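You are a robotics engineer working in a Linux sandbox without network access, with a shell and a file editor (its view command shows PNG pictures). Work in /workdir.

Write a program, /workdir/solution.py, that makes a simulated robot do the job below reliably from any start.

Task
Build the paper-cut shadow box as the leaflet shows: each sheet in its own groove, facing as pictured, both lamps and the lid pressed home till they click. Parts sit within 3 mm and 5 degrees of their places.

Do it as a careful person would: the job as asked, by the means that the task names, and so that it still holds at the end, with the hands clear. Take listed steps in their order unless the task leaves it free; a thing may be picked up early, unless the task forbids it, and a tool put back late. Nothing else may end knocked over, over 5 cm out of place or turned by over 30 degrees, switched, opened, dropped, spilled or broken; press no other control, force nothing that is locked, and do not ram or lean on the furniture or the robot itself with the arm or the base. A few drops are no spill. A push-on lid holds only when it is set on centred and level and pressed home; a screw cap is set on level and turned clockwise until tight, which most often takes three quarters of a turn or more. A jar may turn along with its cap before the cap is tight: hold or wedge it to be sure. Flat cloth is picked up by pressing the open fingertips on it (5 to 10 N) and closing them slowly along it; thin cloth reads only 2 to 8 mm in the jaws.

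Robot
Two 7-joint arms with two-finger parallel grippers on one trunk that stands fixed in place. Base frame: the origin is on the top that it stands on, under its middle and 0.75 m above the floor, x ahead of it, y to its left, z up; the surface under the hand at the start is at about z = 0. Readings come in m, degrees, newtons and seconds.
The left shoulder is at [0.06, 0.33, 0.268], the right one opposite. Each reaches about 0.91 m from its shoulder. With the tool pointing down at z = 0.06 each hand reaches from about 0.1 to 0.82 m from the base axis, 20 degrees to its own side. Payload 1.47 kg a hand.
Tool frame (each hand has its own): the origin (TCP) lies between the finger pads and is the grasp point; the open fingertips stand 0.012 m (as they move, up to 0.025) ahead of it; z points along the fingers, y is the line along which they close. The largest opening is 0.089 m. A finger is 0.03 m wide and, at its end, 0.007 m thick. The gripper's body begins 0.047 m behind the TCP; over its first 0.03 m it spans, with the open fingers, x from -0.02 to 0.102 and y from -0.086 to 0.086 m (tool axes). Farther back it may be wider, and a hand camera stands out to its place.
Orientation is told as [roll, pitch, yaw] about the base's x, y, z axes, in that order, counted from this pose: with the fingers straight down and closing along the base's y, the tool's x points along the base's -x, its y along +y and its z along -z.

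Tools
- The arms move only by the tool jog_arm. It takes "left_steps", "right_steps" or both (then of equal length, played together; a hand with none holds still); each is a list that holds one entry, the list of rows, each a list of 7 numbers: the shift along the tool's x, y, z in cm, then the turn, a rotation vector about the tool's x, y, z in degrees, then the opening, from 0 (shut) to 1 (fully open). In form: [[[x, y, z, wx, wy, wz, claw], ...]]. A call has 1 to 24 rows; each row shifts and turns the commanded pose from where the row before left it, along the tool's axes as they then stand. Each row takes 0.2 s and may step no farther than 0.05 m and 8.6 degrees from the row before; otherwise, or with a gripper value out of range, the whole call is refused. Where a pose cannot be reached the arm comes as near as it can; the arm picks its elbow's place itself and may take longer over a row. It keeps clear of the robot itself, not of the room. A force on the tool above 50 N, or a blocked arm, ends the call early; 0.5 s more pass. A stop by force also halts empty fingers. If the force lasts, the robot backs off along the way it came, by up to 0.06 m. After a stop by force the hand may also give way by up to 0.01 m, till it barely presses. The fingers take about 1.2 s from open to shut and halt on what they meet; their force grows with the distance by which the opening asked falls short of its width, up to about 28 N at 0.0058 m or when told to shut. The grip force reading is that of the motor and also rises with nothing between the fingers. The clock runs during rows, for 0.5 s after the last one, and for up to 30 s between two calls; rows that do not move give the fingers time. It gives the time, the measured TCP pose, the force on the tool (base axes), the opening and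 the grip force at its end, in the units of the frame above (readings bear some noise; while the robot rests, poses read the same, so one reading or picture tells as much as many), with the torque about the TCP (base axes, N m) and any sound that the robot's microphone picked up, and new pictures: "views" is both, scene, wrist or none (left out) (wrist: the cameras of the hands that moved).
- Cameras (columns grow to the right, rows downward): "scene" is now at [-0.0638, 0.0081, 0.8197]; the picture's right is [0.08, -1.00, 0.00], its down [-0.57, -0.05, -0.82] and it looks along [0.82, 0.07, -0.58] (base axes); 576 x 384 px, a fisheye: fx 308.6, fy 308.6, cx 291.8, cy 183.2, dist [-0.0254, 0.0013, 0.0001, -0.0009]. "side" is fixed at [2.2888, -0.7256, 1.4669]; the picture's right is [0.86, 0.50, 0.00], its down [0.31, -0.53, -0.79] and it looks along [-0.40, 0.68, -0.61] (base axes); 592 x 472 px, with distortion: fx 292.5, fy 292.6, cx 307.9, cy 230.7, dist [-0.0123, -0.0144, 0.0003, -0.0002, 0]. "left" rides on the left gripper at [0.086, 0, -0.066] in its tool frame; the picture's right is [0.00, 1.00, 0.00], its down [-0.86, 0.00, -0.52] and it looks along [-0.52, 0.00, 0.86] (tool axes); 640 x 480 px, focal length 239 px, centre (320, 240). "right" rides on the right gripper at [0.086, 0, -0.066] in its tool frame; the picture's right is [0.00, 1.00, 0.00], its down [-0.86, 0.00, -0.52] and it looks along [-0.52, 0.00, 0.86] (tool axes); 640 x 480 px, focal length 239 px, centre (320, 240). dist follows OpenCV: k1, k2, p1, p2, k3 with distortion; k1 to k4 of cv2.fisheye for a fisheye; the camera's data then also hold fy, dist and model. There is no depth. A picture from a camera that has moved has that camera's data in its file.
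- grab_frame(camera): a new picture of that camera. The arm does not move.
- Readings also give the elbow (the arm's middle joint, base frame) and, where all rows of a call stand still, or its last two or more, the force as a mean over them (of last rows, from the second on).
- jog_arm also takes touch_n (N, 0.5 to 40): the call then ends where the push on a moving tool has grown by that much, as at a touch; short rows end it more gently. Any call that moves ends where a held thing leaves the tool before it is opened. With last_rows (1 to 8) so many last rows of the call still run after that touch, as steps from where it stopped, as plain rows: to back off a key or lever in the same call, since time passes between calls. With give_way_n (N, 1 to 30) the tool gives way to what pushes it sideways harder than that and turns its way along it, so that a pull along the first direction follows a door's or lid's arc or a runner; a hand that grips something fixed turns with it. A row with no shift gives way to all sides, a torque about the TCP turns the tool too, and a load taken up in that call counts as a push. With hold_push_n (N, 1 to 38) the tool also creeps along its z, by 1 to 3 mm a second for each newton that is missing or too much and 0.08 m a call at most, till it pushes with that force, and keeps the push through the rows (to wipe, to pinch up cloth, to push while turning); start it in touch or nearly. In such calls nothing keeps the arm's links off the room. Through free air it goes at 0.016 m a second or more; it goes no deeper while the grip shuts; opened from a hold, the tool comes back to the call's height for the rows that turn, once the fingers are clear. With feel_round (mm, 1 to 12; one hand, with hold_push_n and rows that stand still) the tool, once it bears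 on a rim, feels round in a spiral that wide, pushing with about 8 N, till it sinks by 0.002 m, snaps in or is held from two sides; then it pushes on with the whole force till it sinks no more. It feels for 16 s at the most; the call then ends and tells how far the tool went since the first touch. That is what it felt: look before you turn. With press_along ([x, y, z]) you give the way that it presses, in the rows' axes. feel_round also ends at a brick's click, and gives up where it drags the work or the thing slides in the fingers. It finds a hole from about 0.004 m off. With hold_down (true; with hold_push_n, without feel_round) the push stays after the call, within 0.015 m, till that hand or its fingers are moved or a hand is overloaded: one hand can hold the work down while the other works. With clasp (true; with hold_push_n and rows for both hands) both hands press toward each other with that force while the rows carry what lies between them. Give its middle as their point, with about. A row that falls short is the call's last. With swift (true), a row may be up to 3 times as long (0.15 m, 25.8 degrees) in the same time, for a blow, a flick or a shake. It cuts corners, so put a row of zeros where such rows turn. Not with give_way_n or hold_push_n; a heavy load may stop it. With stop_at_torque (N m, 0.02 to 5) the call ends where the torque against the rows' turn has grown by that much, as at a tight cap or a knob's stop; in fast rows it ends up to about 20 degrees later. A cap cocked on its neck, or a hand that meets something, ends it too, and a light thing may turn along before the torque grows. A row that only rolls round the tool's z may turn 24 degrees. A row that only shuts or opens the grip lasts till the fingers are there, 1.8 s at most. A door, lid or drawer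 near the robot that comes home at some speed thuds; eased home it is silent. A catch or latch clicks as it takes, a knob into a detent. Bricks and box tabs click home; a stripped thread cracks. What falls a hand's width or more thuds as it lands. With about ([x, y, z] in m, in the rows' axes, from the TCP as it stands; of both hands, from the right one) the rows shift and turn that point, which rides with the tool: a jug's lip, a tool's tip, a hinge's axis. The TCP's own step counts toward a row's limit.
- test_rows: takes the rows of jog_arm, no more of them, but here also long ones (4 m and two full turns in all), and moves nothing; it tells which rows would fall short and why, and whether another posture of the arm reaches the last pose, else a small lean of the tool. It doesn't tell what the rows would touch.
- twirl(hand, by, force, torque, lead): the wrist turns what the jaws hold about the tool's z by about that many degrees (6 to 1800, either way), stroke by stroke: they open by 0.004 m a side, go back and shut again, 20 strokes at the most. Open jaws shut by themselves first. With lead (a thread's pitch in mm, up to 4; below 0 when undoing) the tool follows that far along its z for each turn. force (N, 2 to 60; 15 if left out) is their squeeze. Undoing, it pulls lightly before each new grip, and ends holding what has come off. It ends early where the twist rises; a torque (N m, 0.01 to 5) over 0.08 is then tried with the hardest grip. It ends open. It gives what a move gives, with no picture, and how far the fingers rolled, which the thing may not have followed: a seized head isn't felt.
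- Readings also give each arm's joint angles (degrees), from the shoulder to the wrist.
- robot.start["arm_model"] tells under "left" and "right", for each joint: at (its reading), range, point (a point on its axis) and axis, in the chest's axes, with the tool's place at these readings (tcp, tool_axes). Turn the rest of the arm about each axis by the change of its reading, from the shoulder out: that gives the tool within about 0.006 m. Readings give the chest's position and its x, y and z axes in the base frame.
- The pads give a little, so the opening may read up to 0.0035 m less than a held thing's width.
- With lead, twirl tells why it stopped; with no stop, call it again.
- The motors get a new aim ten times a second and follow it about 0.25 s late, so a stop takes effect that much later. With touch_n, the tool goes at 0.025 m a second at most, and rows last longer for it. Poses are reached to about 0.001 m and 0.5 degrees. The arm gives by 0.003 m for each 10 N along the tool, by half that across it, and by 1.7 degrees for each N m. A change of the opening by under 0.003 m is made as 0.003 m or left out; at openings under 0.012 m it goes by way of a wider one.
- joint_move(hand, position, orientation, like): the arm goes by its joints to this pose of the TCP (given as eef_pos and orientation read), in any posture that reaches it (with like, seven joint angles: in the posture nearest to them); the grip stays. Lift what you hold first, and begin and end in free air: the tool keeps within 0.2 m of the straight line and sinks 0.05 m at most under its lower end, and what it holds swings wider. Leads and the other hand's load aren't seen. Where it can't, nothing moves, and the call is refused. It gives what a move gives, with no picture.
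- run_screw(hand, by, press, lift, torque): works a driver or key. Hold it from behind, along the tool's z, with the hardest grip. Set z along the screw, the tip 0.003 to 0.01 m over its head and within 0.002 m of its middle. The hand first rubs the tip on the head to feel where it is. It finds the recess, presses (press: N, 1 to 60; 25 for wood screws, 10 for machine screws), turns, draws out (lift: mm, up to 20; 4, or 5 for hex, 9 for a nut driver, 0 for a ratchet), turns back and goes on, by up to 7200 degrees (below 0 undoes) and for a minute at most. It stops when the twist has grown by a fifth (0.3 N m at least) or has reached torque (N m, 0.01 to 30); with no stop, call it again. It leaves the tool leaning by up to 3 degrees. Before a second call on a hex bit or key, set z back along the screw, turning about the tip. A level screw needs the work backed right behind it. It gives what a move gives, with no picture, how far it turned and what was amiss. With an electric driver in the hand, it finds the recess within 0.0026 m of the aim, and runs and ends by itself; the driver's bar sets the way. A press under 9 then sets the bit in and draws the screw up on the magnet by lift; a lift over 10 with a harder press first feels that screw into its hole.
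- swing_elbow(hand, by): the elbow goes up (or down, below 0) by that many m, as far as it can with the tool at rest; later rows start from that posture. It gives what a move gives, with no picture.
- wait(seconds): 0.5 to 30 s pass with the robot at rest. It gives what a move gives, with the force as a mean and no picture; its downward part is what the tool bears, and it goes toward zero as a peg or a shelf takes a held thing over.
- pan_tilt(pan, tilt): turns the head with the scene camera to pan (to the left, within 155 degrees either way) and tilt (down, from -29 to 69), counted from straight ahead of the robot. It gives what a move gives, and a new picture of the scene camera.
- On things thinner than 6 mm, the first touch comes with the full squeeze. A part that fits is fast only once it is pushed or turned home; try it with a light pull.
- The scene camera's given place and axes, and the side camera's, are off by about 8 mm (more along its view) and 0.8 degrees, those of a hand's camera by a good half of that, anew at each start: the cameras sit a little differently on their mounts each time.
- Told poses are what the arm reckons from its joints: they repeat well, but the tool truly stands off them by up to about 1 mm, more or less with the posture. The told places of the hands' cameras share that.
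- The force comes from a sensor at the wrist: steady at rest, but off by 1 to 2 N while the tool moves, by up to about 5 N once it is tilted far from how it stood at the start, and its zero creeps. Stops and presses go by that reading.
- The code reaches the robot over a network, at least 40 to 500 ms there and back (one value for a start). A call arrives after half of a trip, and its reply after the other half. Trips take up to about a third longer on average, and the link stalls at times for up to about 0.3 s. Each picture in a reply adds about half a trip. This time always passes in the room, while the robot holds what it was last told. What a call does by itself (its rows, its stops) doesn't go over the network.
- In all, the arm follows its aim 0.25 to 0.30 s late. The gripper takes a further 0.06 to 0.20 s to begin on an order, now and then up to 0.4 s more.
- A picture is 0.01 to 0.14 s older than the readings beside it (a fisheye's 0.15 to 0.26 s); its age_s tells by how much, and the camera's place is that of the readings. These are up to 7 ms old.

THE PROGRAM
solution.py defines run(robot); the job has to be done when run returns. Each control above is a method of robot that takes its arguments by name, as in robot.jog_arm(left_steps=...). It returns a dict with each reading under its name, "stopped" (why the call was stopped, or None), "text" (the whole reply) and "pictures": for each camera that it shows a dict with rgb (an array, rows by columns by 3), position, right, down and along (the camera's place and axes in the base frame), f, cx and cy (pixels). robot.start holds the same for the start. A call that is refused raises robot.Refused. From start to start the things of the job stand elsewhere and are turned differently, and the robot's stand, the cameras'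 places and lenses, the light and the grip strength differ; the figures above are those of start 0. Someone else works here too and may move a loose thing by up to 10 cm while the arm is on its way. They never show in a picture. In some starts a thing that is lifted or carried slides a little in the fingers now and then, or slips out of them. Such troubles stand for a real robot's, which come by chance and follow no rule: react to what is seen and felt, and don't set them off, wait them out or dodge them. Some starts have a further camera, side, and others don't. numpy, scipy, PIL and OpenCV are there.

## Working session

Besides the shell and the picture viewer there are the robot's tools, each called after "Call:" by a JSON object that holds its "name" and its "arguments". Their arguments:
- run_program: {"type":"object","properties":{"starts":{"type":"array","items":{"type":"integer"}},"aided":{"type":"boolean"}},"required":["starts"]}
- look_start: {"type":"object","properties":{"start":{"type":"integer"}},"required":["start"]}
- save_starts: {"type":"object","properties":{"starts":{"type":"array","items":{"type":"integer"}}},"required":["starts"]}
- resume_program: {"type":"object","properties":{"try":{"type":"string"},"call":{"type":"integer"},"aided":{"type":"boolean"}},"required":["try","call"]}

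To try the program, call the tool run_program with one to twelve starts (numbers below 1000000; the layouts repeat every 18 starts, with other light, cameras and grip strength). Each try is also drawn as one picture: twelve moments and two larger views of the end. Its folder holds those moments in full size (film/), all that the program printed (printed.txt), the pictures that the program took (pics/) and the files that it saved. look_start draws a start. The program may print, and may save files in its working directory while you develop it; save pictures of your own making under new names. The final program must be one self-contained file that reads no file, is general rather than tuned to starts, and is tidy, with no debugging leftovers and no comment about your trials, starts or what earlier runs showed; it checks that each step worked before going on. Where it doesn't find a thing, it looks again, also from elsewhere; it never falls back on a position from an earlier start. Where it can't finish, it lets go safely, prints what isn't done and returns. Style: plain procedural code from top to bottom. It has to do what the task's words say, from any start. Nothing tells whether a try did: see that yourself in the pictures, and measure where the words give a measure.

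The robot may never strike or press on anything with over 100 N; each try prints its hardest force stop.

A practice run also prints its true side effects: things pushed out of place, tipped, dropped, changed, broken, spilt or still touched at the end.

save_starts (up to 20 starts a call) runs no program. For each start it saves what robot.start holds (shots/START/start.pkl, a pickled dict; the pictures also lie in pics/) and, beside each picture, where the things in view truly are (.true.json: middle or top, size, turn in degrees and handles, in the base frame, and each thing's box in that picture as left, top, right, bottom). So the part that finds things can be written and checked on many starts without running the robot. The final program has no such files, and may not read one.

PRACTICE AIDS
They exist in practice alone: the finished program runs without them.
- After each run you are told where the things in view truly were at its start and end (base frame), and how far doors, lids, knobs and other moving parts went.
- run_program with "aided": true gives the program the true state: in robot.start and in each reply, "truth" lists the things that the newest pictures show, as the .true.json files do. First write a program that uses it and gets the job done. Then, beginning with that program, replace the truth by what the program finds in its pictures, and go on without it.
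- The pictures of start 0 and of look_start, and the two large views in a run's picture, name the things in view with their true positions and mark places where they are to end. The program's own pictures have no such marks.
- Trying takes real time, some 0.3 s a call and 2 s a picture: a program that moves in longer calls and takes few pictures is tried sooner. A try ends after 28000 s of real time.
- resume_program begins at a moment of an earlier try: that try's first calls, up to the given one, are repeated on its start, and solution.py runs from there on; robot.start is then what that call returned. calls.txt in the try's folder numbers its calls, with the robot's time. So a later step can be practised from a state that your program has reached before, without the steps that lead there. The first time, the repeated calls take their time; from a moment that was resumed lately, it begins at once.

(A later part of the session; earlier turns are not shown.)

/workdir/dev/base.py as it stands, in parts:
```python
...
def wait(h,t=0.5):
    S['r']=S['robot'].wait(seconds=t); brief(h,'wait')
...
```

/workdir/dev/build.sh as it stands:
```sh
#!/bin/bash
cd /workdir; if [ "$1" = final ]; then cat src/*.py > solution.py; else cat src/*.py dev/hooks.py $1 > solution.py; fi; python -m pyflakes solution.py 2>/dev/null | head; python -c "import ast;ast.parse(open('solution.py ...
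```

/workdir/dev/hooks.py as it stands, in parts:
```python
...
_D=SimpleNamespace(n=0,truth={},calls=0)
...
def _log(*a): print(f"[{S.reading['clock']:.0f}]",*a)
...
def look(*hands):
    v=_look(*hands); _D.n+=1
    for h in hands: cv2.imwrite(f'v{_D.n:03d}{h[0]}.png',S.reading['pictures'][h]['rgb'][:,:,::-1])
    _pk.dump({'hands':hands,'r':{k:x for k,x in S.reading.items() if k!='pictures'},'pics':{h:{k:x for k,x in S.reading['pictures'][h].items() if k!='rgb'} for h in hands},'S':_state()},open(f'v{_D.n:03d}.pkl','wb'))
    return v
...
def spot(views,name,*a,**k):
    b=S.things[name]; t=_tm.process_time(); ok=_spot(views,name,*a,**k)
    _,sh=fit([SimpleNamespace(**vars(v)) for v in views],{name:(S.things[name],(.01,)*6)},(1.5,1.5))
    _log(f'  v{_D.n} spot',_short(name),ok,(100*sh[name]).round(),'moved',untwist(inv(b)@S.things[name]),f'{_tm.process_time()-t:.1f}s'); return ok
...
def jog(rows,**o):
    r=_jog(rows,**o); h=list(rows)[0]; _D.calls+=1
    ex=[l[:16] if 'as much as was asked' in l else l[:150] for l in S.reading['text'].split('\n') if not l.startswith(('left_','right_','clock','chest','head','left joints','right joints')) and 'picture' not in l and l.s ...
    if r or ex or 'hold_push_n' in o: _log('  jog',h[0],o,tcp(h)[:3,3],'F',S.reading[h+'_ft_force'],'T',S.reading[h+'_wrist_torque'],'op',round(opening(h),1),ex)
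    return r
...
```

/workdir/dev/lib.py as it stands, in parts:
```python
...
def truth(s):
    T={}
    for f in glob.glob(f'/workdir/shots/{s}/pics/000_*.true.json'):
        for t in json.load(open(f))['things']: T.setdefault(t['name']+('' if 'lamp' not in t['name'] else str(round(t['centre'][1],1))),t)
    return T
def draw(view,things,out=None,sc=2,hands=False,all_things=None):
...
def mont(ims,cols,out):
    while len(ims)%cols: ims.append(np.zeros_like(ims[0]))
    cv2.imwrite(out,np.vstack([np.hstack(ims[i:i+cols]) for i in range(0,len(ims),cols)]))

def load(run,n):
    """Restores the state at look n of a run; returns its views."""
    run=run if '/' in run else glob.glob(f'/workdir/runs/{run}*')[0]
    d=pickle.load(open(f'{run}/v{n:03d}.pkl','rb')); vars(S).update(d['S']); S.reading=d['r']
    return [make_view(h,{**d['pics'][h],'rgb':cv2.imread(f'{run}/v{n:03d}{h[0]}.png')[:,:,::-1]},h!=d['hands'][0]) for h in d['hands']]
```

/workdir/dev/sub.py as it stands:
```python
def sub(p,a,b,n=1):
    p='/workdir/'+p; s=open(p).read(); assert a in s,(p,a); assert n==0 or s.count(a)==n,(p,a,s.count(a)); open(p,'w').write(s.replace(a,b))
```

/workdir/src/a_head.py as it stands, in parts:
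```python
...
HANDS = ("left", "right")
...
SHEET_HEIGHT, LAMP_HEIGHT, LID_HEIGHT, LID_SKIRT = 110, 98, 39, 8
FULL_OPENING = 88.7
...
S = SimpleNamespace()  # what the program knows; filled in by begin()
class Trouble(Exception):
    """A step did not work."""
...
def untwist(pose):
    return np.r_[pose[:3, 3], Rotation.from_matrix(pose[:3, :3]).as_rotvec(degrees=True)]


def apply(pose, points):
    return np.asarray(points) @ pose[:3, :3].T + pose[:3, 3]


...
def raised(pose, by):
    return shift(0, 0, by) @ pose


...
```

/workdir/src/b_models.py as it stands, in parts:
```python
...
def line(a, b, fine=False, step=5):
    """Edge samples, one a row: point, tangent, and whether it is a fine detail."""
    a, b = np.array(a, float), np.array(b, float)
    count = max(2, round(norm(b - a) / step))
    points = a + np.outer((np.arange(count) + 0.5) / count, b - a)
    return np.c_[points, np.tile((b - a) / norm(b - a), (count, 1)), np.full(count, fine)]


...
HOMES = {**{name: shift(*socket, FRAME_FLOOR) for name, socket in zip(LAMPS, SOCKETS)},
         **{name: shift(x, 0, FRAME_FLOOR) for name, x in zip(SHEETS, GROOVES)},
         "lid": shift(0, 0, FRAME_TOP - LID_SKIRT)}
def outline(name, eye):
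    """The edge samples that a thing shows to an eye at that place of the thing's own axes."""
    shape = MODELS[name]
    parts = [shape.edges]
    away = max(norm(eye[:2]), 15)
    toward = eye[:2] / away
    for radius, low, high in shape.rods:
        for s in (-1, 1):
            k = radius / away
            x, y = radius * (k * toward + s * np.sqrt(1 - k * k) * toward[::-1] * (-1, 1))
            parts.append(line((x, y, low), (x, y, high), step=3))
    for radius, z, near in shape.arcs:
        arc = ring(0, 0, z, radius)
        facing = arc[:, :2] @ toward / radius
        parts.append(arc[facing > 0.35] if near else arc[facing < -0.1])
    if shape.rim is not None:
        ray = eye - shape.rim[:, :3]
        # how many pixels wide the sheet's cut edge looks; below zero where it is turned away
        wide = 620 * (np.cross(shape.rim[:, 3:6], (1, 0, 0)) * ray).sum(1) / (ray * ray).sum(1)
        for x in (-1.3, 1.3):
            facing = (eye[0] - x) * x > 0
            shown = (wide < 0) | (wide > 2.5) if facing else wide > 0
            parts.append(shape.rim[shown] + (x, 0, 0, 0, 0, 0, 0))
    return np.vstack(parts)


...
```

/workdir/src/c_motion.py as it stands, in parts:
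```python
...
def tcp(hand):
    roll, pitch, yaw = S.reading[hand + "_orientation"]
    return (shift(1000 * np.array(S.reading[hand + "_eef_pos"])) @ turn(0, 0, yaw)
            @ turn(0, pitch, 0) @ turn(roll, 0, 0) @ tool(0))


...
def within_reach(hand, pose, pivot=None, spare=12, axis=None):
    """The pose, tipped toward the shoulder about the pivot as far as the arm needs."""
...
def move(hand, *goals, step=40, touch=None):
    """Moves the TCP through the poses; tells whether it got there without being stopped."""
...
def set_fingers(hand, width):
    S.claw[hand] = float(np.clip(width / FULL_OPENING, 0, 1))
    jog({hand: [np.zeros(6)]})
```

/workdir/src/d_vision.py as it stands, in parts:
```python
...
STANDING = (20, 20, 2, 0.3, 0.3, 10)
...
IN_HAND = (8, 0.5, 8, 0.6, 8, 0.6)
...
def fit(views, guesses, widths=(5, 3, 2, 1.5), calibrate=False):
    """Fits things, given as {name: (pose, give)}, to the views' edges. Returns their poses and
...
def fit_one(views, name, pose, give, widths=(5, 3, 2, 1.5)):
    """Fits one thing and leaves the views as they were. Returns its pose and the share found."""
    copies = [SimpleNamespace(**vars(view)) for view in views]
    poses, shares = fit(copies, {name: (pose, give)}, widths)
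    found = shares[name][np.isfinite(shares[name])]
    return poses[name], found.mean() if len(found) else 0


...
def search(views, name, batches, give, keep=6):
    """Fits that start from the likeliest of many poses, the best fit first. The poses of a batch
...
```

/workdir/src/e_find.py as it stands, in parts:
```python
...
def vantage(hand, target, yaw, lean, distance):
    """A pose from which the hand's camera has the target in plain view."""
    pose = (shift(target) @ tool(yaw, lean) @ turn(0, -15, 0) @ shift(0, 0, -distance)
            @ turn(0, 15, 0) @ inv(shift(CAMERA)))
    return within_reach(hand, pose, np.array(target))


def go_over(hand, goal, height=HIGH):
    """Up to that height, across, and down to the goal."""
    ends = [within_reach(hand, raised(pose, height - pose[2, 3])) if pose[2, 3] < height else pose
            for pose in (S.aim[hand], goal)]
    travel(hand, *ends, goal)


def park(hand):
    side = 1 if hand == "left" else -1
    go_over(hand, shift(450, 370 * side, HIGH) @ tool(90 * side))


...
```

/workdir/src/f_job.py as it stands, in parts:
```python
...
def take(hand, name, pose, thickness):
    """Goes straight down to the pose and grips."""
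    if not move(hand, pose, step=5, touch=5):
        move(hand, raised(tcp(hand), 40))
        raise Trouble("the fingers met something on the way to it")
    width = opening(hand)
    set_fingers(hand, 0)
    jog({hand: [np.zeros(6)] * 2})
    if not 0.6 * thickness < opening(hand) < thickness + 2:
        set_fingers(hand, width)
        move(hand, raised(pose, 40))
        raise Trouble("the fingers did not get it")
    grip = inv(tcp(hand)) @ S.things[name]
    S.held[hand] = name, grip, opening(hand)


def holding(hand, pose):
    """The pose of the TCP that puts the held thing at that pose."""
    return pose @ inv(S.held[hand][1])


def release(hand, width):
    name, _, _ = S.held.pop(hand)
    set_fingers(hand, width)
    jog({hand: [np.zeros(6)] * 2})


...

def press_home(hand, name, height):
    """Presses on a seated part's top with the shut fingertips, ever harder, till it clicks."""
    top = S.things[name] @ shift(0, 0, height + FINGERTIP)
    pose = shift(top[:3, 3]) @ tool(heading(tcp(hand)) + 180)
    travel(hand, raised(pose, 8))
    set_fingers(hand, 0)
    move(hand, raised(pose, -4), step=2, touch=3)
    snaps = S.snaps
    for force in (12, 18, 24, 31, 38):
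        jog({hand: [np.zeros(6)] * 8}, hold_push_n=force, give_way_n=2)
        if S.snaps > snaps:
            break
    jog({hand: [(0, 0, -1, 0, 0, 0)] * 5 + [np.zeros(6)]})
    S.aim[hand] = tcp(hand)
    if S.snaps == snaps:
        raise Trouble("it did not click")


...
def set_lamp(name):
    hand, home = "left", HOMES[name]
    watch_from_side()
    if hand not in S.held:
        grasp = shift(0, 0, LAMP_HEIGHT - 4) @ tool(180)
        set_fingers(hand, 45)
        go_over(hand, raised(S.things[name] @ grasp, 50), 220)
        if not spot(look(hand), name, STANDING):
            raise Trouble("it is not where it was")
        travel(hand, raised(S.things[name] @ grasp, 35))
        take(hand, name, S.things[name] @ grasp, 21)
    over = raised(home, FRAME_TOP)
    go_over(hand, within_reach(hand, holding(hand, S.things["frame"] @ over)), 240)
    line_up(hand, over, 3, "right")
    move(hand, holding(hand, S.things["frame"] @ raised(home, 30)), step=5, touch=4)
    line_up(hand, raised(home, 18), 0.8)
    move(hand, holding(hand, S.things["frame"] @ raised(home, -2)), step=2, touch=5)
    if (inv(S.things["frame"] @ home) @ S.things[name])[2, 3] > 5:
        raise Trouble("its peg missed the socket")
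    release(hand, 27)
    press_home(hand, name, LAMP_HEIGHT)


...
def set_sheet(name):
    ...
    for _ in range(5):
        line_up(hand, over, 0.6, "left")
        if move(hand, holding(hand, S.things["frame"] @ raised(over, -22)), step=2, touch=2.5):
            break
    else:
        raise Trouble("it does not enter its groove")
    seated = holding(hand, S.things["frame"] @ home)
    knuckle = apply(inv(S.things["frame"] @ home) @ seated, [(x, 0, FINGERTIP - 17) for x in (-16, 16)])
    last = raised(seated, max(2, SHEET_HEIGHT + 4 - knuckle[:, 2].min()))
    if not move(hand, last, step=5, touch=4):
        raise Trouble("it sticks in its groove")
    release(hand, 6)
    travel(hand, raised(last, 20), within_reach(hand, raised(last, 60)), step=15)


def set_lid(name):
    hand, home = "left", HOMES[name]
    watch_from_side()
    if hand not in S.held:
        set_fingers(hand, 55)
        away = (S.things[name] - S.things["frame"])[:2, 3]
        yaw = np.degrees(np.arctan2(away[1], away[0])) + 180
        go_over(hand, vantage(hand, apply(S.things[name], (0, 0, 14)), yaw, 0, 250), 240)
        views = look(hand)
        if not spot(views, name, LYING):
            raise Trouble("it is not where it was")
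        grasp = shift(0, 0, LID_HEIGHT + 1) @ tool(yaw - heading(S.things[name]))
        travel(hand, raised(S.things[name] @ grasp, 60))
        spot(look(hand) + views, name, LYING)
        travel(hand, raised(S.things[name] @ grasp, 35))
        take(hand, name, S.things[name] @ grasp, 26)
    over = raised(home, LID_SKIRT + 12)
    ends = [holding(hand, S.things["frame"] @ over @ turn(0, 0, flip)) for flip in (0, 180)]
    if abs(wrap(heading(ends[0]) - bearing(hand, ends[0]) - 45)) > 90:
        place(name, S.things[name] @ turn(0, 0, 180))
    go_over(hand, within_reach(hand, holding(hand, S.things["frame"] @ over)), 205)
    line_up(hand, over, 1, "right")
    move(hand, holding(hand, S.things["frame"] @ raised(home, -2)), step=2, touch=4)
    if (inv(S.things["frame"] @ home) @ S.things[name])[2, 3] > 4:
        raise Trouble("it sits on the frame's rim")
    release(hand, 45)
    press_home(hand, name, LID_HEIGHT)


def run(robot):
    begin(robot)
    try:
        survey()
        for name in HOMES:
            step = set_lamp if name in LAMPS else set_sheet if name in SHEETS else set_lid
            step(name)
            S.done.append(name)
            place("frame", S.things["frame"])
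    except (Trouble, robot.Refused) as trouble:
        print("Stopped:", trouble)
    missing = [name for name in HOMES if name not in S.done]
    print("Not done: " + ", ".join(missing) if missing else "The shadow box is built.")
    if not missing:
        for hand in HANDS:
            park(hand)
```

Call:
{"name": "run_program", "arguments": {"starts": [27,9], "aided": true}}

```text
start 27: the program ran to its end; ended at 479 s after 263 calls; force stops 0; side effects: none; picture: runs/014_start27/film.png
truly, at the start (base frame, m): grooved frame middle [0.51, 0.051, 0.074], turned 93.0 degrees; gold-edged pane middle [0.559, -0.187, 0.067], turned 93.0 degrees; black fir cutout middle [0.469, -0.192, 0.067], turned 93.0 degrees; blue boat cutout middle [0.649, -0.182, 0.067], turned 93.0 degrees; green hill cutout middle [0.424, -0.195, 0.067], turned 93.0 degrees; purple mountain cutout middle [0.604, -0.184, 0.067], turned 93.0 degrees; orange sunset cutout middle [0.514, -0.19, 0.067], turned 93.0 degrees; white diffuser middle [0.379, -0.197, 0.067], turned 93.0 degrees; battery lamp middle [0.379, 0.233, 0.061], turned 93.0 degrees; battery lamp middle [0.374, 0.323, 0.061], turned 93.0 degrees; oak lid middle [0.546, 0.288, 0.031], turned 93.0 degrees; leaflet middle [0.178, -0.014, 0.133], turned 86.0 degrees; shadow box board middle [0.5, 0.05, 0.021], turned 93.0 degrees
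truly, at the end (base frame, m): grooved frame middle [0.506, 0.048, 0.074], turned 93.0 degrees; gold-edged pane middle [0.564, 0.05, 0.079], turned 93.0 degrees; black fir cutout middle [0.551, 0.05, 0.079], turned 93.0 degrees; blue boat cutout middle [0.538, 0.049, 0.079], turned 93.0 degrees; green hill cutout middle [0.525, 0.049, 0.079], turned 93.0 degrees; purple mountain cutout middle [0.512, 0.048, 0.079], turned 93.0 degrees; orange sunset cutout middle [0.5, 0.047, 0.079], turned 93.0 degrees; white diffuser middle [0.486, 0.047, 0.079], turned 93.0 degrees; battery lamp middle [0.464, 0.01, 0.073], turned 92.0 degrees; battery lamp middle [0.46, 0.082, 0.073], turned 93.0 degrees; oak lid middle [0.506, 0.048, 0.148], turned 93.0 degrees; shadow box board middle [0.5, 0.05, 0.021], turned 93.0 degrees; leaflet middle [0.178, -0.014, 0.133], turned 86.0 degrees
 True [69. 88.] moved [ 0.  -0.8 -2.1 -0.1 -0.  -0.1] 0.3s
[379]   rel home [  0.5   0.2 119.5   0.1  -0.2  -0.2] frame [508.   48.1  11.3  -0.2  -0.1   2.8]
[391] set_sheet gold pane
[398]   v48 spot gold True [87.] moved [ 0.2  0.8 -0.   0.1 -0.2 -0. ] 0.0s
[408]   v49 spot frame True [95. 92.] moved [ 0.1 -0.5  0.3  0.  -0.2  0.1] 0.0s
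[408]   v49 spot gold True [83. 93.] moved [-0.1  0.9 -0.7  0.3 -0.1  0.3] 0.0s
[408]   rel home [  1.4   0.9 118.3   0.1   0.2   0.1] frame [508.2  47.6  11.6  -0.1  -0.3   2.9]
[410]   v50 spot frame True [93. 91.] moved [ 0.1 -0.  -0.1  0.  -0.  -0. ] 0.0s
[410]   v50 spot gold True [82. 89.] moved [ 0.3  0.5 -1.1  0.  -0.1 -0.1] 0.0s
[410]   rel home [  0.2   0.7 119.2   0.1   0.1   0.1] frame [508.3  47.6  11.5  -0.1  -0.3   2.8]
[413]   v51 spot frame True [91. 91.] moved [-0.3 -0.2  0.  -0.   0.1  0.1] 0.0s
[413]   v51 spot gold True [85. 94.] moved [-0.3  1.1 -1.6 -0.   0.1  0.1] 0.0s
[413]   rel home [  0.1   0.  119.8  -0.    0.1   0. ] frame [508.   47.4  11.5  -0.2  -0.2   2.9]
[424] set_lid lid
[441]   v52 spot lid True [70.] moved [ 4.7  2.5 -3.4  1.  -3.5 -0.9] 0.3s
[444]   v53 spot lid True [90. 92.] moved [-1.2 -1.2 -2.8 -1.1  0.8  1.1] 0.0s
[455]   v54 spot frame True [nan 99.] moved [-0.3  1.4 -0.7  0.   0.1 -0.6] 0.0s
[455]   v54 spot lid True [98. 90.] moved [ 0.5  0.2  0.  -0.1 -0.1  0.1] 0.0s
[455]   rel home [ 0.4 -0.7 20.8 -0.  -0.2  0.7] frame [507.5  47.8  10.3  -0.3  -0.1   2.4]
[458]   jog l {'touch_n': 4} [507.6  47.3 169.7] F [-1.3, 0.5, 0.0] T [-0.04, 0.01, 0.02] op 25.6 ['stopped in row 1']
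[460]   jog l {} [508.8  47.4 169.7] F [0.0, 0.2, -0.2] T [-0.04, 0.0, 0.02] op 44.5 ['heard: snap']
[465]   jog l {'touch_n': 3} [508.   47.7 193. ] F [-0.2, 0.2, 0.5] T [0.0, 0.04, 0.01] op 0.0 ['stopped in row 7']
[468]   jog l {'hold_push_n': 12, 'give_way_n': 2} [508.1  47.8 192.9] F [-0.5, 0.1, 11.1] T [-0.03, 0.01, 0.01] op 0.0 []
[470]   jog l {'hold_push_n': 18, 'give_way_n': 2} [508.1  47.8 192.9] F [-1.5, 1.5, 17.5] T [0.02, 0.06, -0.01] op 0.0 []
[472]   jog l {'hold_push_n': 24, 'give_way_n': 2} [508.1  47.8 192.8] F [-1.4, 1.2, 23.3] T [0.06, 0.06, -0.01] op 0.0 []
[475]   jog l {'hold_push_n': 31, 'give_way_n': 2} [507.9  47.9 192.8] F [0.0, -0.5, 29.8] T [0.09, 0.05, 0.03] op 0.0 []
[477]   jog l {'hold_push_n': 38, 'give_way_n': 2} [508.   47.9 192.8] F [-1.0, 0.1, 37.3] T [0.07, 0.06, 0.02] op 0.0 []
[479]   TROUBLE in set_lid : it did not click
Stopped: it did not click
Not done: lid

start 9: the program ran to its end; ended at 472 s after 254 calls; force stops 0; side effects: none; picture: runs/014_start9/film.png
truly, at the start (base frame, m): grooved frame middle [0.51, 0.051, 0.074], turned 93.0 degrees; gold-edged pane middle [0.559, -0.187, 0.067], turned 93.0 degrees; black fir cutout middle [0.469, -0.192, 0.067], turned 93.0 degrees; blue boat cutout middle [0.649, -0.182, 0.067], turned 93.0 degrees; green hill cutout middle [0.424, -0.195, 0.067], turned 93.0 degrees; purple mountain cutout middle [0.604, -0.184, 0.067], turned 93.0 degrees; orange sunset cutout middle [0.514, -0.19, 0.067], turned 93.0 degrees; white diffuser middle [0.379, -0.197, 0.067], turned 93.0 degrees; battery lamp middle [0.379, 0.233, 0.061], turned 93.0 degrees; battery lamp middle [0.374, 0.323, 0.061], turned 93.0 degrees; oak lid middle [0.546, 0.288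, 0.031], turned 93.0 degrees; leaflet middle [0.178, -0.014, 0.133], turned 86.0 degrees; shadow box board middle [0.5, 0.05, 0.021], turned 93.0 degrees
truly, at the end (base frame, m): grooved frame middle [0.507, 0.048, 0.074], turned 93.0 degrees; gold-edged pane middle [0.565, 0.05, 0.079], turned 93.0 degrees; black fir cutout middle [0.553, 0.05, 0.079], turned 93.0 degrees; blue boat cutout middle [0.539, 0.049, 0.079], turned 93.0 degrees; green hill cutout middle [0.527, 0.049, 0.079], turned 93.0 degrees; purple mountain cutout middle [0.514, 0.05, 0.079], turned 93.0 degrees; orange sunset cutout middle [0.5, 0.047, 0.079], turned 93.0 degrees; white diffuser middle [0.488, 0.047, 0.079], turned 93.0 degrees; battery lamp middle [0.465, 0.01, 0.073], turned 93.0 degrees; battery lamp middle [0.461, 0.082, 0.073], turned 93.0 degrees; oak lid middle [0.507, 0.048, 0.147], turned 93.0 degrees
0s
[334]   v40 spot blue True [70. 40.] moved [-0.2 -4.1 -1.6 -0.2  0.2  0. ] 0.4s
[334]   rel home [ -0.8  -0.3 119.6  -0.1   0.3   0.2] frame [508.8  50.   11.6  -0.   -0.    3. ]
[337]   v41 spot frame True [90. 91.] moved [-0.1 -0.2  0.1 -0.1  0.   0.1] 0.0s
[337]   v41 spot blue True [68. 33.] moved [-0.2 -4.2 -1.9  0.1  0.1 -0. ] 0.4s
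[337]   rel home [  0.3  -0.3 119.9  -0.2  -0.3  -0.4] frame [508.7  49.7  11.7  -0.1   0.    3.1]
[348] set_sheet black fir
[357]   v42 spot black True [92.] moved [ 0.5 -0.4 -0.1  0.1 -0.1  0. ] 0.0s
[370]   v43 spot frame True [89. 91.] moved [-1.3 -0.1 -0.2  0.  -0.  -0.2] 0.0s
[370]   v43 spot black True [74. 56.] moved [-1.2 -5.5 -1.4  0.   0.3 -0.5] 0.3s
[370]   rel home [ -0.2   0.5 121.   -0.    0.4  -0.1] frame [507.3  49.6  11.4   0.    0.    2.8]
[373]   jog r {'touch_n': 2.5} [552.5  41.8 251.1] F [-0.5, -0.2, -0.2] T [-0.03, -0.05, -0.01] op 2.4 ['stopped in row 9']
[374]   v44 spot frame True [87. 93.] moved [ 0.3 -0.1 -0.1 -0.  -0.  -0.1] 0.0s
[374]   v44 spot black True [75. 58.] moved [ 0.  -4.6 -1.3 -0.1  0.1  0.1] 0.0s
[374]   rel home [  0.2   0.  120.7  -0.3   0.1   0.1] frame [507.6  49.5  11.3   0.    0.    2.8]
[386] set_sheet gold pane
[395]   v45 spot gold True [81.] moved [ 1.3  0.2  0.   0.  -0.5 -0. ] 0.0s
[405]   v46 spot frame True [94. 93.] moved [-0.7 -0.6  0.3 -0.  -0.   0.2] 0.0s
[405]   v46 spot gold True [74. 90.] moved [-1.  -1.7  0.   0.2  0.2 -0.4] 0.0s
[405]   rel home [  0.3   0.1 119.9   0.3   0.3  -0.6] frame [506.9  48.9  11.6  -0.    0.    2.9]
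[416] set_lid lid
[433]   v47 spot lid True [93.] moved [ 1.3 -0.3 -5.  -0.3 -2.1 -0. ] 0.0s
[435]   v48 spot lid True [92. 95.] moved [ 0.2 -0.1 -0.7 -0.1 -0.1 -0.1] 0.0s
[446]   v49 spot frame True [ nan 100.] moved [ 0.   1.4 -0.4 -0.  -0.  -0.1] 0.0s
[446]   v49 spot lid True [92. 95.] moved [ 0.1 -0.3  0.3 -0.1 -0.   0.1] 0.0s
[446]   rel home [ 0.3 -0.6 20.9 -0.1 -0.1  0.2] frame [506.9  48.9  11.   -0.1  -0.1   2.9]
[449]   jog l {'touch_n': 4} [507.4  48.8 169.5] F [-0.3, -0.1, -1.4] T [-0.02, 0.0, 0.0] op 25.5 ['stopped in row 1']
[456]   jog l {'touch_n': 3} [507.5  49.2 192.1] F [0.0, 0.0, 0.9] T [-0.01, -0.03, 0.0] op 0.0 ['stopped in row 7']
[458]   jog l {'hold_push_n': 12, 'give_way_n': 2} [507.6  49.  191.9] F [-0.8, 0.1, 11.8] T [0.02, 0.02, -0.01] op 0.0 []
[461]   jog l {'hold_push_n': 18, 'give_way_n': 2} [507.4  48.8 190.8] F [-2.2, 0.4, 18.6] T [0.07, 0.03, -0.02] op 0.0 ['heard: snap']
The shadow box is built.
```

```bash
cd /workdir; grep -A60 "set_sheet white" runs/014_start9/printed.txt | cut -c1-150 | grep -v "spot frame"; tail -22 runs/014_start27/calls.txt | cut -c1-150; cd dev; python - <<'E'
from lib import *
ims=[]
for n in (40,41,44):
    V=load('/workdir/runs/014_start9',n); name=S.held['right'][0]
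    P,Q=fit(V,{'frame':(S.things['frame'],STANDING),name:(S.things[name],IN_HAND)},(3,2,1.5,1.5))
    print(n,Q,untwist(inv(P['frame']@HOMES[name])@P[name]),V[1].nudge)
    ims.append(draw(V[1],P,sc=3)[300:1000,640:1280])
for n in (40,41,44):
    V=load('/workdir/runs/014_start9',n); name=S.held['right'][0]
    ims.append(draw(V[0],{k:S.things[k] for k in ('frame',name)},sc=3)[350:1050,640:1280])
mont(ims,3,'/workdir/view/a.png')
E
```

```text
[173] set_sheet white diffuser
[188]   v23 spot white True [87.] moved [ 0.6 -0.5  0.   0.  -0.2  0. ] 0.0s
[199]   v24 spot white True [88. 85.] moved [-0.7 -0.8  1.9  0.2  0.1 -0.1] 0.0s
[199]   rel home [ -1.8  -0.4 121.9   0.    0.5  -0.2] frame [510.8  51.   11.3   0.    0.1   3.3]
[201]   v25 spot white True [82. 90.] moved [ 0.2 -0.6  0.2  0.  -0.3  0.1] 0.0s
[201]   rel home [  0.5  -0.6 120.5  -0.   -0.2  -0.1] frame [511.   50.7  11.    0.    0.1   3.3]
[203]   v26 spot white True [82. 88.] moved [ 0.5 -0.6  0.5  0.  -0.2  0. ] 0.0s
[203]   rel home [  0.6  -0.6 120.5  -0.1  -0.2  -0.1] frame [511.   50.7  11.    0.    0.1   3.3]
[205]   v27 spot white True [77. 92.] moved [ 0.2 -0.6 -0.1  0.  -0.3 -0. ] 0.0s
[205]   rel home [ -0.5  -0.5 119.5   0.1   0.3  -0.1] frame [510.7  51.   11.1   0.1   0.1   3.3]
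[207]   v28 spot white True [80. 92.] moved [ 0.5 -0.9  0.4 -0.1 -0.3 -0.1] 0.0s
[207]   rel home [ -0.3  -0.4 119.4   0.    0.1  -0.4] frame [510.8  51.   11.1   0.1   0.1   3.3]
[219] set_sheet orange sunset
[225]   v29 spot orange True [85.] moved [ 0.5 -0.5  0.   0.  -0.1  0. ] 0.0s
[235]   v30 spot orange True [80. 38.] moved [-1.1 -4.6 -1.7 -0.1  0.2 -0.3] 0.0s
[235]   rel home [ -0.6   0.6 119.3  -0.   -0.2  -0.5] frame [511.   51.2  11.    0.    0.    3.3]
[237]   v31 spot orange True [75. 44.] moved [-0.2 -4.  -1.4 -0.1  0.1 -0. ] 0.0s
[237]   rel home [  0.3   0.4 119.1   0.   -0.2   0.1] frame [510.6  50.8  10.9   0.    0.1   3.3]
[249] set_sheet purple mountain
[256]   v32 spot purple True [88.] moved [ 0.3 -0.3  0.   0.  -0.   0.1] 0.0s
[269]   v33 spot purple True [76. 28.] moved [-0.  -2.  -8.2 -0.2  0.2 -0.5] 0.0s
[269]   rel home [  1.1  -0.  112.8  -0.2   0.1  -0.3] frame [509.9  50.8  11.    0.1   0.1   3.1]
[271]   v34 spot purple True [80. 53.] moved [-0.1 -2.2 -2.2 -0.1  0.1 -0.1] 0.0s
[271]   rel home [ -0.   -0.2 119.8  -0.3   0.2   0.1] frame [509.8  50.8  10.8   0.1   0.1   3.1]
[283] set_sheet green hill
[290]   v35 spot green True [90.] moved [ 0.5 -0.1 -0.   0.  -0.1 -0. ] 0.0s
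[300]   v36 spot green True [76. 43.] moved [-1.3 -5.9 -1.9 -0.1  0.5 -0.4] 0.0s
[300]   rel home [  1.7  -0.  118.7   0.   -0.   -0.6] frame [508.7  49.9  11.3  -0.    0.    3. ]
[302]   v37 spot green True [73. 41.] moved [-0.3 -5.2 -1.5 -0.2  0.1 -0.1] 0.0s
[302]   rel home [  0.3   0.2 120.1   0.1  -0.1  -0.1] frame [508.6  50.3  11.2  -0.    0.    2.9]
[314] set_sheet blue boat
[321]   v38 spot blue True [88.] moved [ 0.6 -0.1  0.   0.  -0.1 -0. ] 0.0s
[332]   v39 spot blue True [71. 88.] moved [-0.9 -3.7 -0.9 -0.   0.5 -0.2] 0.4s
[332]   rel home [ -0.4   0.8 119.7   0.1   0.6   0.1] frame [508.4  50.1  11.2   0.    0.1   3.1]
[334]   v40 spot blue True [70. 40.] moved [-0.2 -4.1 -1.6 -0.2  0.2  0. ] 0.4s
[334]   rel home [ -0.8  -0.3 119.6  -0.1   0.3   0.2] frame [508.8  50.   11.6  -0.   -0.    3. ]
[337]   v41 spot blue True [68. 33.] moved [-0.2 -4.2 -1.9  0.1  0.1 -0. ] 0.4s
[337]   rel home [  0.3  -0.3 119.9  -0.2  -0.3  -0.4] frame [508.7  49.7  11.7  -0.1   0.    3.1]
[348] set_sheet black fir
[357]   v42 spot black True [92.] moved [ 0.5 -0.4 -0.1  0.1 -0.1  0. ] 0.0s
[370]   v43 spot black True [74. 56.] moved [-1.2 -5.5 -1.4  0.   0.3 -0.5] 0.3s
[370]   rel home [ -0.2   0.5 121.   -0.    0.4  -0.1] frame [507.3  49.6  11.4   0.    0.    2.8]
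[373]   jog r {'touch_n': 2.5} [552.5  41.8 251.1] F [-0.5, -0.2, -0.2] T [-0.03, -0.05, -0.01] op 2.4 ['stopped in row 9']
[374]   v44 spot black True [75. 58.] moved [ 0.  -4.6 -1.3 -0.1  0.1  0.1] 0.0s
[374]   rel home [  0.2   0.  120.7  -0.3   0.1   0.1] frame [507.6  49.5  11.3   0.    0.    2.8]
242 441.1 s jog_arm
243 443.0 s jog_arm
244 443.9 s jog_arm
245 445.1 s jog_arm
246 447.2 s jog_arm
247 448.9 s jog_arm
248 450.1 s jog_arm
249 453.2 s jog_arm
250 454.1 s jog_arm
251 455.0 s jog_arm
252 458.3 s jog_arm
253 459.6 s jog_arm
254 460.7 s jog_arm
255 461.7 s jog_arm
256 463.2 s jog_arm
257 465.3 s jog_arm
258 467.6 s jog_arm
259 470.0 s jog_arm
260 472.4 s jog_arm
261 474.7 s jog_arm
262 477.0 s jog_arm
263 478.9 s jog_arm
40 {'frame': array([0.89, 0.91]), 'blue boat': array([0.72, 0.86])} [ -0.72  -0.33 119.58  -0.16   0.2    0.16] [ 0.96  0.14 -0.87  0.06 -0.01  0.03]
41 {'frame': array([0.91, 0.91]), 'blue boat': array([0.71, 0.88])} [  0.35  -0.33 119.92  -0.17  -0.32  -0.38] [ 0.73  0.25 -1.01  0.06  0.02 -0.06]
44 {'frame': array([0.87, 0.93]), 'black fir': array([0.74, 0.89])} [  0.22   0.04 120.67  -0.29   0.06   0.14] [ 0.64  0.16 -1.06  0.16  0.07  0.02]
```

View /workdir/view/a.png

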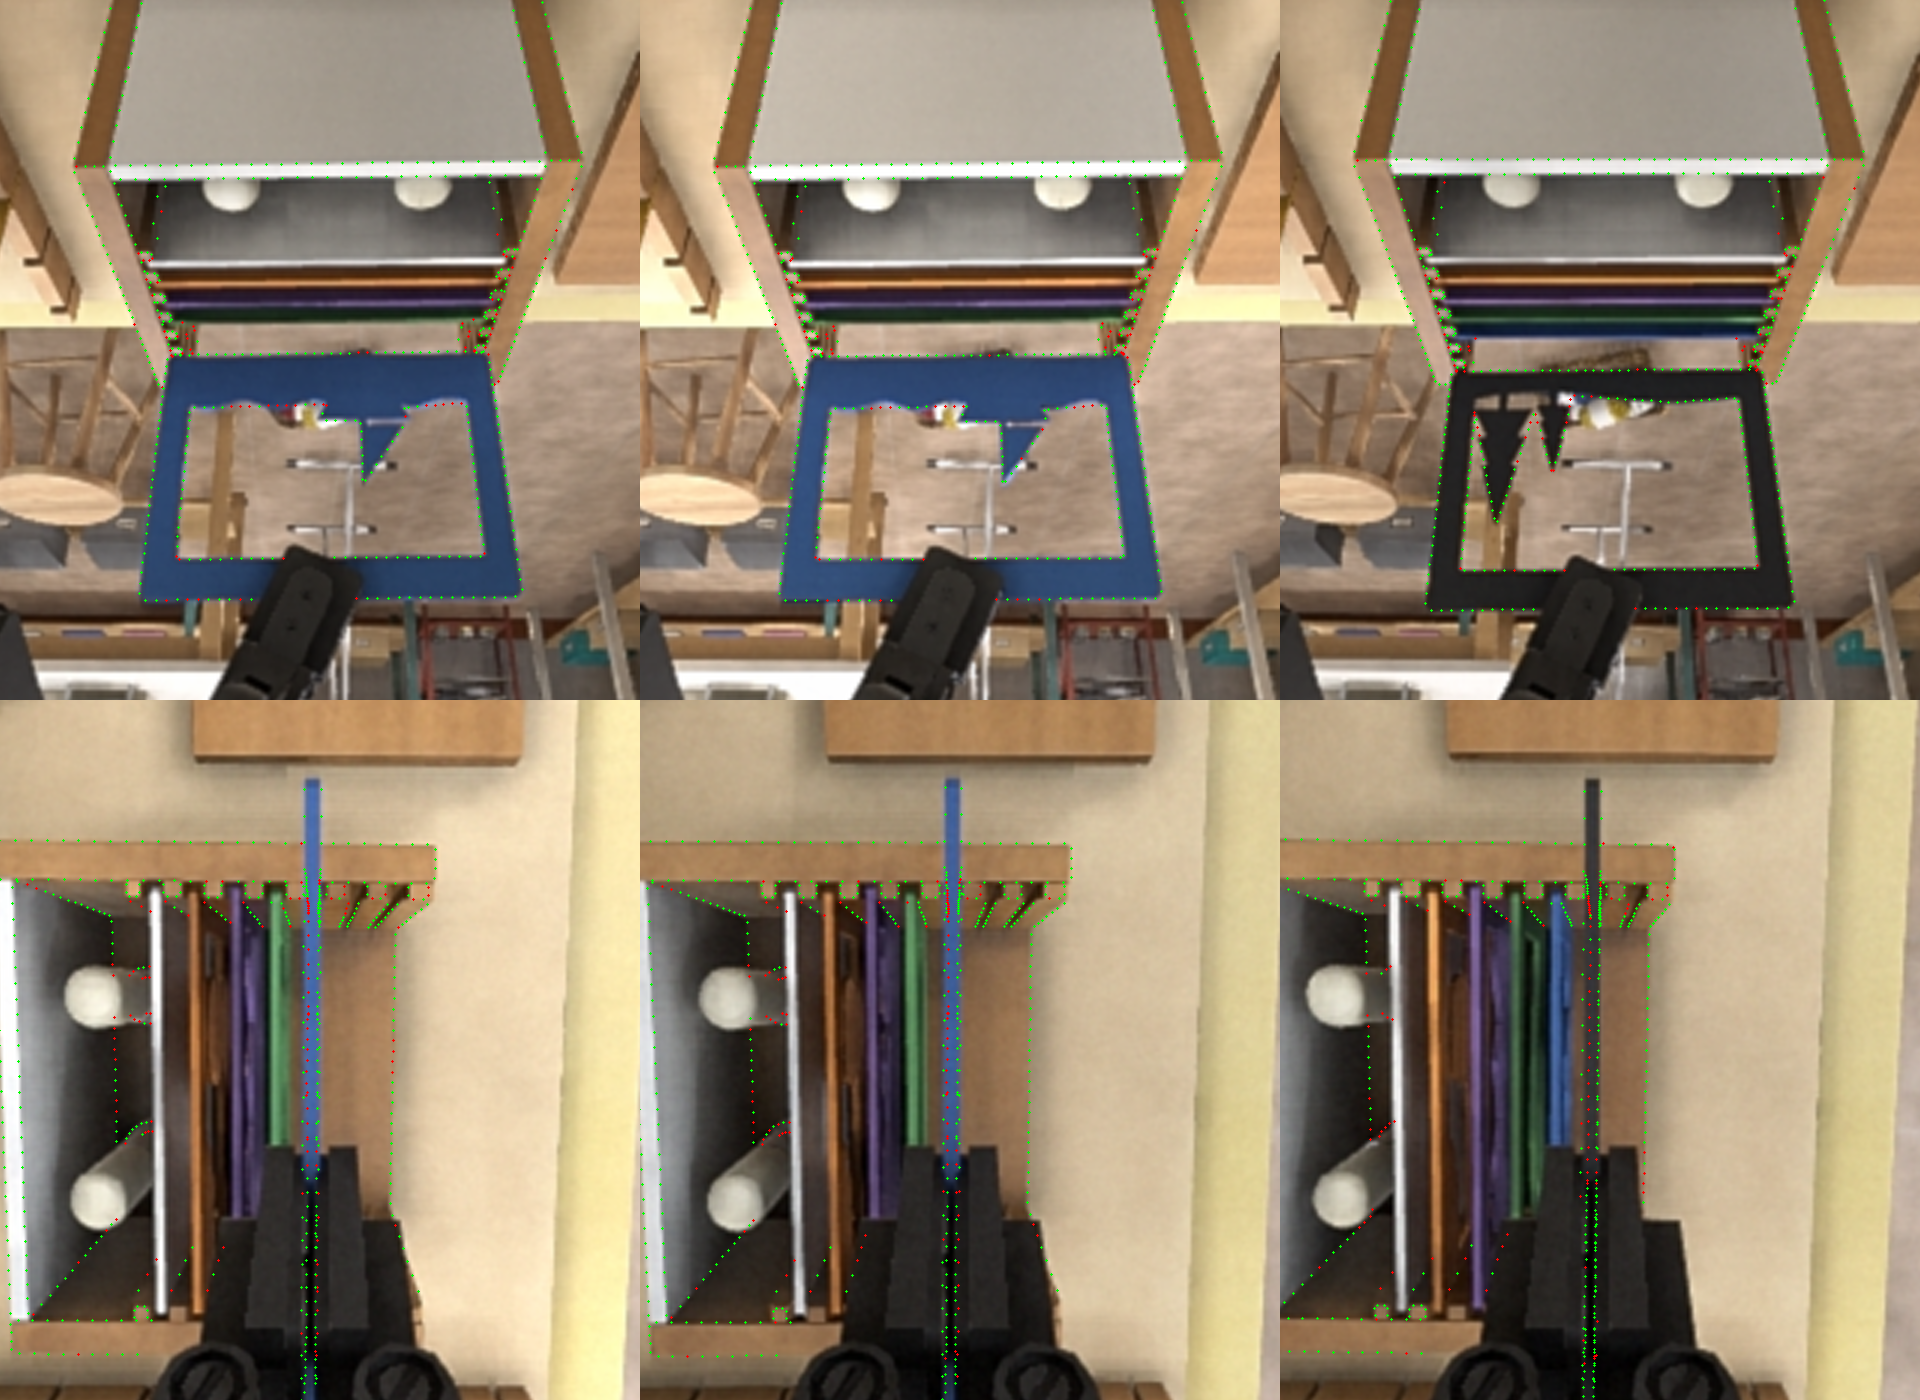

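```bash
cd /workdir; cat > /tmp/t.py <<'E'
def T(tag):
    r=S.robot.grab_frame(camera='right'); cv2.imwrite(f'x_{tag}.png',r['pictures']['right']['rgb'][:,:,::-1])
    print(tag,tcp('left')[:3,3],S.reading['left_ft_force'],[(t['name'][:7],t['centre'],t['yaw'],t['tilt'],t['foot_top_z']) for t in r['truth'] if 'lid' in t['name'] or 'frame' in t['name']])
def run(robot):
    robot.start.setdefault('pictures',{})
    S.robot,S.reading,S.snaps=robot,robot.start,0; S.things,S.held,S.done={}, {}, []
    S.claw={'left':0,'right':1}; T('a')
    S.claw['left']=45/88.7; jog({'left':[np.zeros(6)]}); T('b'); print(S.reading['text'][-400:])
    jog({'left':[np.zeros(6)]*2}); T('c')
    set_fingers('left',0); jog({'left':[np.zeros(6)]*2})
    jog({'left':[(0,0,-.3,0,0,0)]*6}); T('d')
E
dev/build.sh /tmp/t.py
```

```text
1004 solution.py
```

Call:
{"name": "resume_program", "arguments": {"try": "runs/014_start27", "call": 252, "aided": true}}

```text
start 27: the program ran to its end; ended at 466 s after 9 calls; force stops 0; side effects: cut lid is still touched; picture: runs/015_start27/film.png
truly, at the start (base frame, m): grooved frame middle [0.51, 0.051, 0.074], turned 93.0 degrees; gold-edged pane middle [0.559, -0.187, 0.067], turned 93.0 degrees; black fir cutout middle [0.469, -0.192, 0.067], turned 93.0 degrees; blue boat cutout middle [0.649, -0.182, 0.067], turned 93.0 degrees; green hill cutout middle [0.424, -0.195, 0.067], turned 93.0 degrees; purple mountain cutout middle [0.604, -0.184, 0.067], turned 93.0 degrees; orange sunset cutout middle [0.514, -0.19, 0.067], turned 93.0 degrees; white diffuser middle [0.379, -0.197, 0.067], turned 93.0 degrees; battery lamp middle [0.379, 0.233, 0.061], turned 93.0 degrees; battery lamp middle [0.374, 0.323,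 0.061], turned 93.0 degrees; oak lid middle [0.546, 0.288, 0.031], turned 93.0 degrees; leaflet middle [0.178, -0.014, 0.133], turned 86.0 degrees; shadow box board middle [0.5, 0.05, 0.021], turned 93.0 degrees
truly, at the end (base frame, m): grooved frame middle [0.507, 0.048, 0.092], turned 93.0 degrees; gold-edged pane middle [0.565, 0.05, 0.097], turned 93.0 degrees; black fir cutout middle [0.552, 0.05, 0.097], turned 93.0 degrees; blue boat cutout middle [0.539, 0.049, 0.097], turned 93.0 degrees; green hill cutout middle [0.526, 0.048, 0.097], turned 93.0 degrees; purple mountain cutout middle [0.513, 0.048, 0.097], turned 93.0 degrees; orange sunset cutout middle [0.5, 0.047, 0.097], turned 93.0 degrees; white diffuser middle [0.486, 0.047, 0.097], turned 93.0 degrees; battery lamp middle [0.465, 0.01, 0.091], turned 92.0 degrees; battery lamp middle [0.461, 0.082, 0.091], turned 93.0 degrees; oak lid middle [0.507, 0.048, 0.166], turned 93.0 degrees; shadow box board middle [0.5, 0.05, 0.021], turned 93.0 degrees; leaflet middle [0.178, -0.014, 0.133], turned 86.0 degrees
a [507.7  47.6 169.8] [-1.3, 0.5, 0.0] [('grooved', [0.507, 0.048, 0.074], 93.0, 0, [0.012, 0.136]), ('oak lid', [0.507, 0.048, 0.148], 93.0, 0, [0.129, 0.168])]
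[460]   jog l {} [507.7  47.6 169.8] F [0.1, 0.1, -0.1] T [-0.02, 0.02, 0.02] op 44.5 ['heard: snap']
b [507.7  47.6 169.8] [0.1, 0.1, -0.1] [('grooved', [0.507, 0.048, 0.074], 93.0, 0, [0.012, 0.136]), ('oak lid', [0.507, 0.048, 0.148], 93.0, 0, [0.129, 0.168])]
27]
right_wrist_torque: [0.02, 0.04, 0.03]
right_opening: 0.0887
right_grasp_force: 0.0
right_joint angles: [21.5, 11.7, -34.4, 123.8, 66.7, 87.0, -137.2]
right_elbow: [0.1662, -0.3198, 0.5459]
left joints allow a turn about the tool's z of: [290.0, -100.0]
chest position: [-0.0, 0.0001, 0.2679]
chest axes: [[1.0, 0.0, 0.0], [0.0, 1.0, 0.0], [0.0, 0.0, 1.0]]
head pan, tilt: [7.8, 57.3]
heard: snap
c [507.7  47.6 169.8] [0.0, 0.2, -0.1] [('grooved', [0.507, 0.048, 0.074], 93.0, 0, [0.012, 0.136]), ('oak lid', [0.507, 0.048, 0.148], 93.0, 0, [0.129, 0.168])]
d [507.8  48.  187.9] [0.1, 0.2, -10.0] [('grooved', [0.507, 0.048, 0.092], 93.0, 0, [0.029, 0.154]), ('oak lid', [0.507, 0.048, 0.167], 93.0, 0, [0.147, 0.186])]
```

```bash
cd /workdir/dev; python - <<'E'
from sub import sub
sub('src/b_models.py','''    if shape.rim is not None:
        ray''','''    if shape.rim is not None and abs(eye[0]) < 0.08 * norm(eye - (0, 0, 55)):
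        parts += [line((x, -72, SHEET_HEIGHT), (x, 72, SHEET_HEIGHT), step=10) for x in (-1.3, 1.3)]
    elif shape.rim is not None:
        ray''')
sub('src/f_job.py','''def press_home(hand, name, height):
    """Presses on a seated part's top with the shut fingertips, ever harder, till it clicks."""
''','''def click_in(hand, name, height, width):
    """Sets the part down, lets go, and presses on its top with the shut fingertips till it clicks."""
    snaps, home = S.snaps, S.things["frame"] @ HOMES[name]
    move(hand, holding(hand, raised(home, -2)), step=2, touch=4)
    if (inv(home) @ S.things[name])[2, 3] > 4.5:
        raise Trouble("it stands on a rim")
    release(hand, width)
''')
sub('src/f_job.py','''    set_fingers(hand, 0)
    move(hand, raised(pose, -4), step=2, touch=3)
    snaps = S.snaps
''','''    if S.snaps > snaps:
        return
    set_fingers(hand, 0)
    move(hand, raised(pose, -4), step=2, touch=3)
''')
sub('src/f_job.py','''    move(hand, holding(hand, S.things["frame"] @ raised(home, -2)), step=2, touch=5)
    if (inv(S.things["frame"] @ home) @ S.things[name])[2, 3] > 5:
        raise Trouble("its peg missed the socket")
    release(hand, 27)
    press_home(hand, name, LAMP_HEIGHT)
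''','''    click_in(hand, name, LAMP_HEIGHT, 27)
''')
sub('src/f_job.py','''    move(hand, holding(hand, S.things["frame"] @ raised(home, -2)), step=2, touch=4)
    if (inv(S.things["frame"] @ home) @ S.things[name])[2, 3] > 4:
        raise Trouble("it sits on the frame's rim")
    release(hand, 45)
    press_home(hand, name, LID_HEIGHT)
''','''    click_in(hand, name, LID_HEIGHT, 45)
''')
sub('src/f_job.py','SHEET_HEIGHT + 4 - knuckle','SHEET_HEIGHT + 8 - knuckle')
sub('src/f_job.py','''within_reach(hand, raised(last, 60)), step=15)
''','''within_reach(hand, raised(last, 60)), step=15)
    views = look("left")
    spot(views, "frame", STANDING)
    pose, share = fit_one(views, name, S.things["frame"] @ home, (0.3, 0.5, 3, 0.5, 0.1, 0.1), (3, 2, 1.5))
    print("   seated", round(share, 2), untwist(inv(S.things["frame"] @ home) @ pose))
''')
sub('src/f_job.py','''        print("Stopped:", trouble)
''','''        print("Stopped:", trouble)
        _postmortem()
''')
E
cat >> hooks.py <<'E'
def _truth(tag=''):
    for t in S.reading.get('truth') or []: _D.truth[t['name']+(str(round(t['centre'][1],2)) if 'lamp' in t['name'] else '')]=t
def _postmortem():
    try:
        _log('post: tcp',*[tcp(h)[:3,3] for h in HANDS],{h:v[0] for h,v in S.held.items()})
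        S.robot.wait(seconds=1); look('right','left')
        if S.held: return
        F=S.things['frame']
        for h in HANDS: set_fingers(h,FULL_OPENING); park(h)
        for h,y,yaw,lean in (('right',-130,-90,5),('right',-130,-20,20),('left',130,90,5),('left',130,180,20)):
            go_over(h,vantage(h,apply(F,(0,y,50)),yaw,lean,340)); look(h); _truth()
            if lean==20: park(h)
        for t in _D.truth.values():
            if t['tilt']>1: _log('  TILTED',t['name'],t['centre'],t['yaw'],t['tilt'],t['foot_top_z'])
    except Exception: _tb.print_exc()
E
cat > sum.py <<'E'
import sys,glob,re
# usage: sum.py run  -> the notable lines of each start's log
for d in sorted(glob.glob(f'/workdir/runs/{sys.argv[1]}_*'),key=lambda d:int(d.split('start')[-1])):
    L=open(d+'/printed.txt').read().split('\n'); s=int(d.split('start')[-1]); print('==',s,'layout',s%18,L[-2][:100] if len(L)>1 else '')
    step=''
    for l in L:
        if re.match(r'\[\d+\] set_',l): step=l.split()[2]
        m=re.search(r'spot (\w+) (\w+) \[(.*?)\] moved \[(.*?)\]',l); show=False
        if m:
            sh=[float(x) for x in m[3].split()]; mv=[float(x) for x in m[4].split()]
            show=m[2]=='False' or (max(abs(x) for x in mv[:3])>4 or max(abs(x) for x in mv[3:])>2.5) and not (m[1]=='lid' and max(abs(x) for x in mv)<9)
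        elif 'seated' in l: show=float(l.split()[1])<.7 or abs(float(l.split('[')[1].split(']')[0].split()[2]))>1.5
        else: show=any(w in l for w in ('TROUBLE','TILTED','Traceback','Error','post:','Stopped','NOTE')) or ('jog' in l and ('thud' in l or 'left the' in l or ("'touch_n': 2.5" in l) or ('stopped' in l and 'touch_n' not in l) or 'short' in l))
        if show: print('  ',step,l[:int(sys.argv[2]) if len(sys.argv)>2 else 170])
E
cat >> hooks.py <<'E'
_run=run
def run(robot):
    import builtins,io,sys
    keep=io.StringIO(); old=sys.stdout; sys.stdout=keep
    try: _run(robot)
    except BaseException: _tb.print_exc(file=keep)
    finally: sys.stdout=old
    open('log.txt','w').write(keep.getvalue()); print(keep.getvalue().strip().split('\n')[-1][:150])
E
sed -i "s#/printed.txt#/log.txt#" sum.py; ./build.sh
```

```text
1021 solution.py
```

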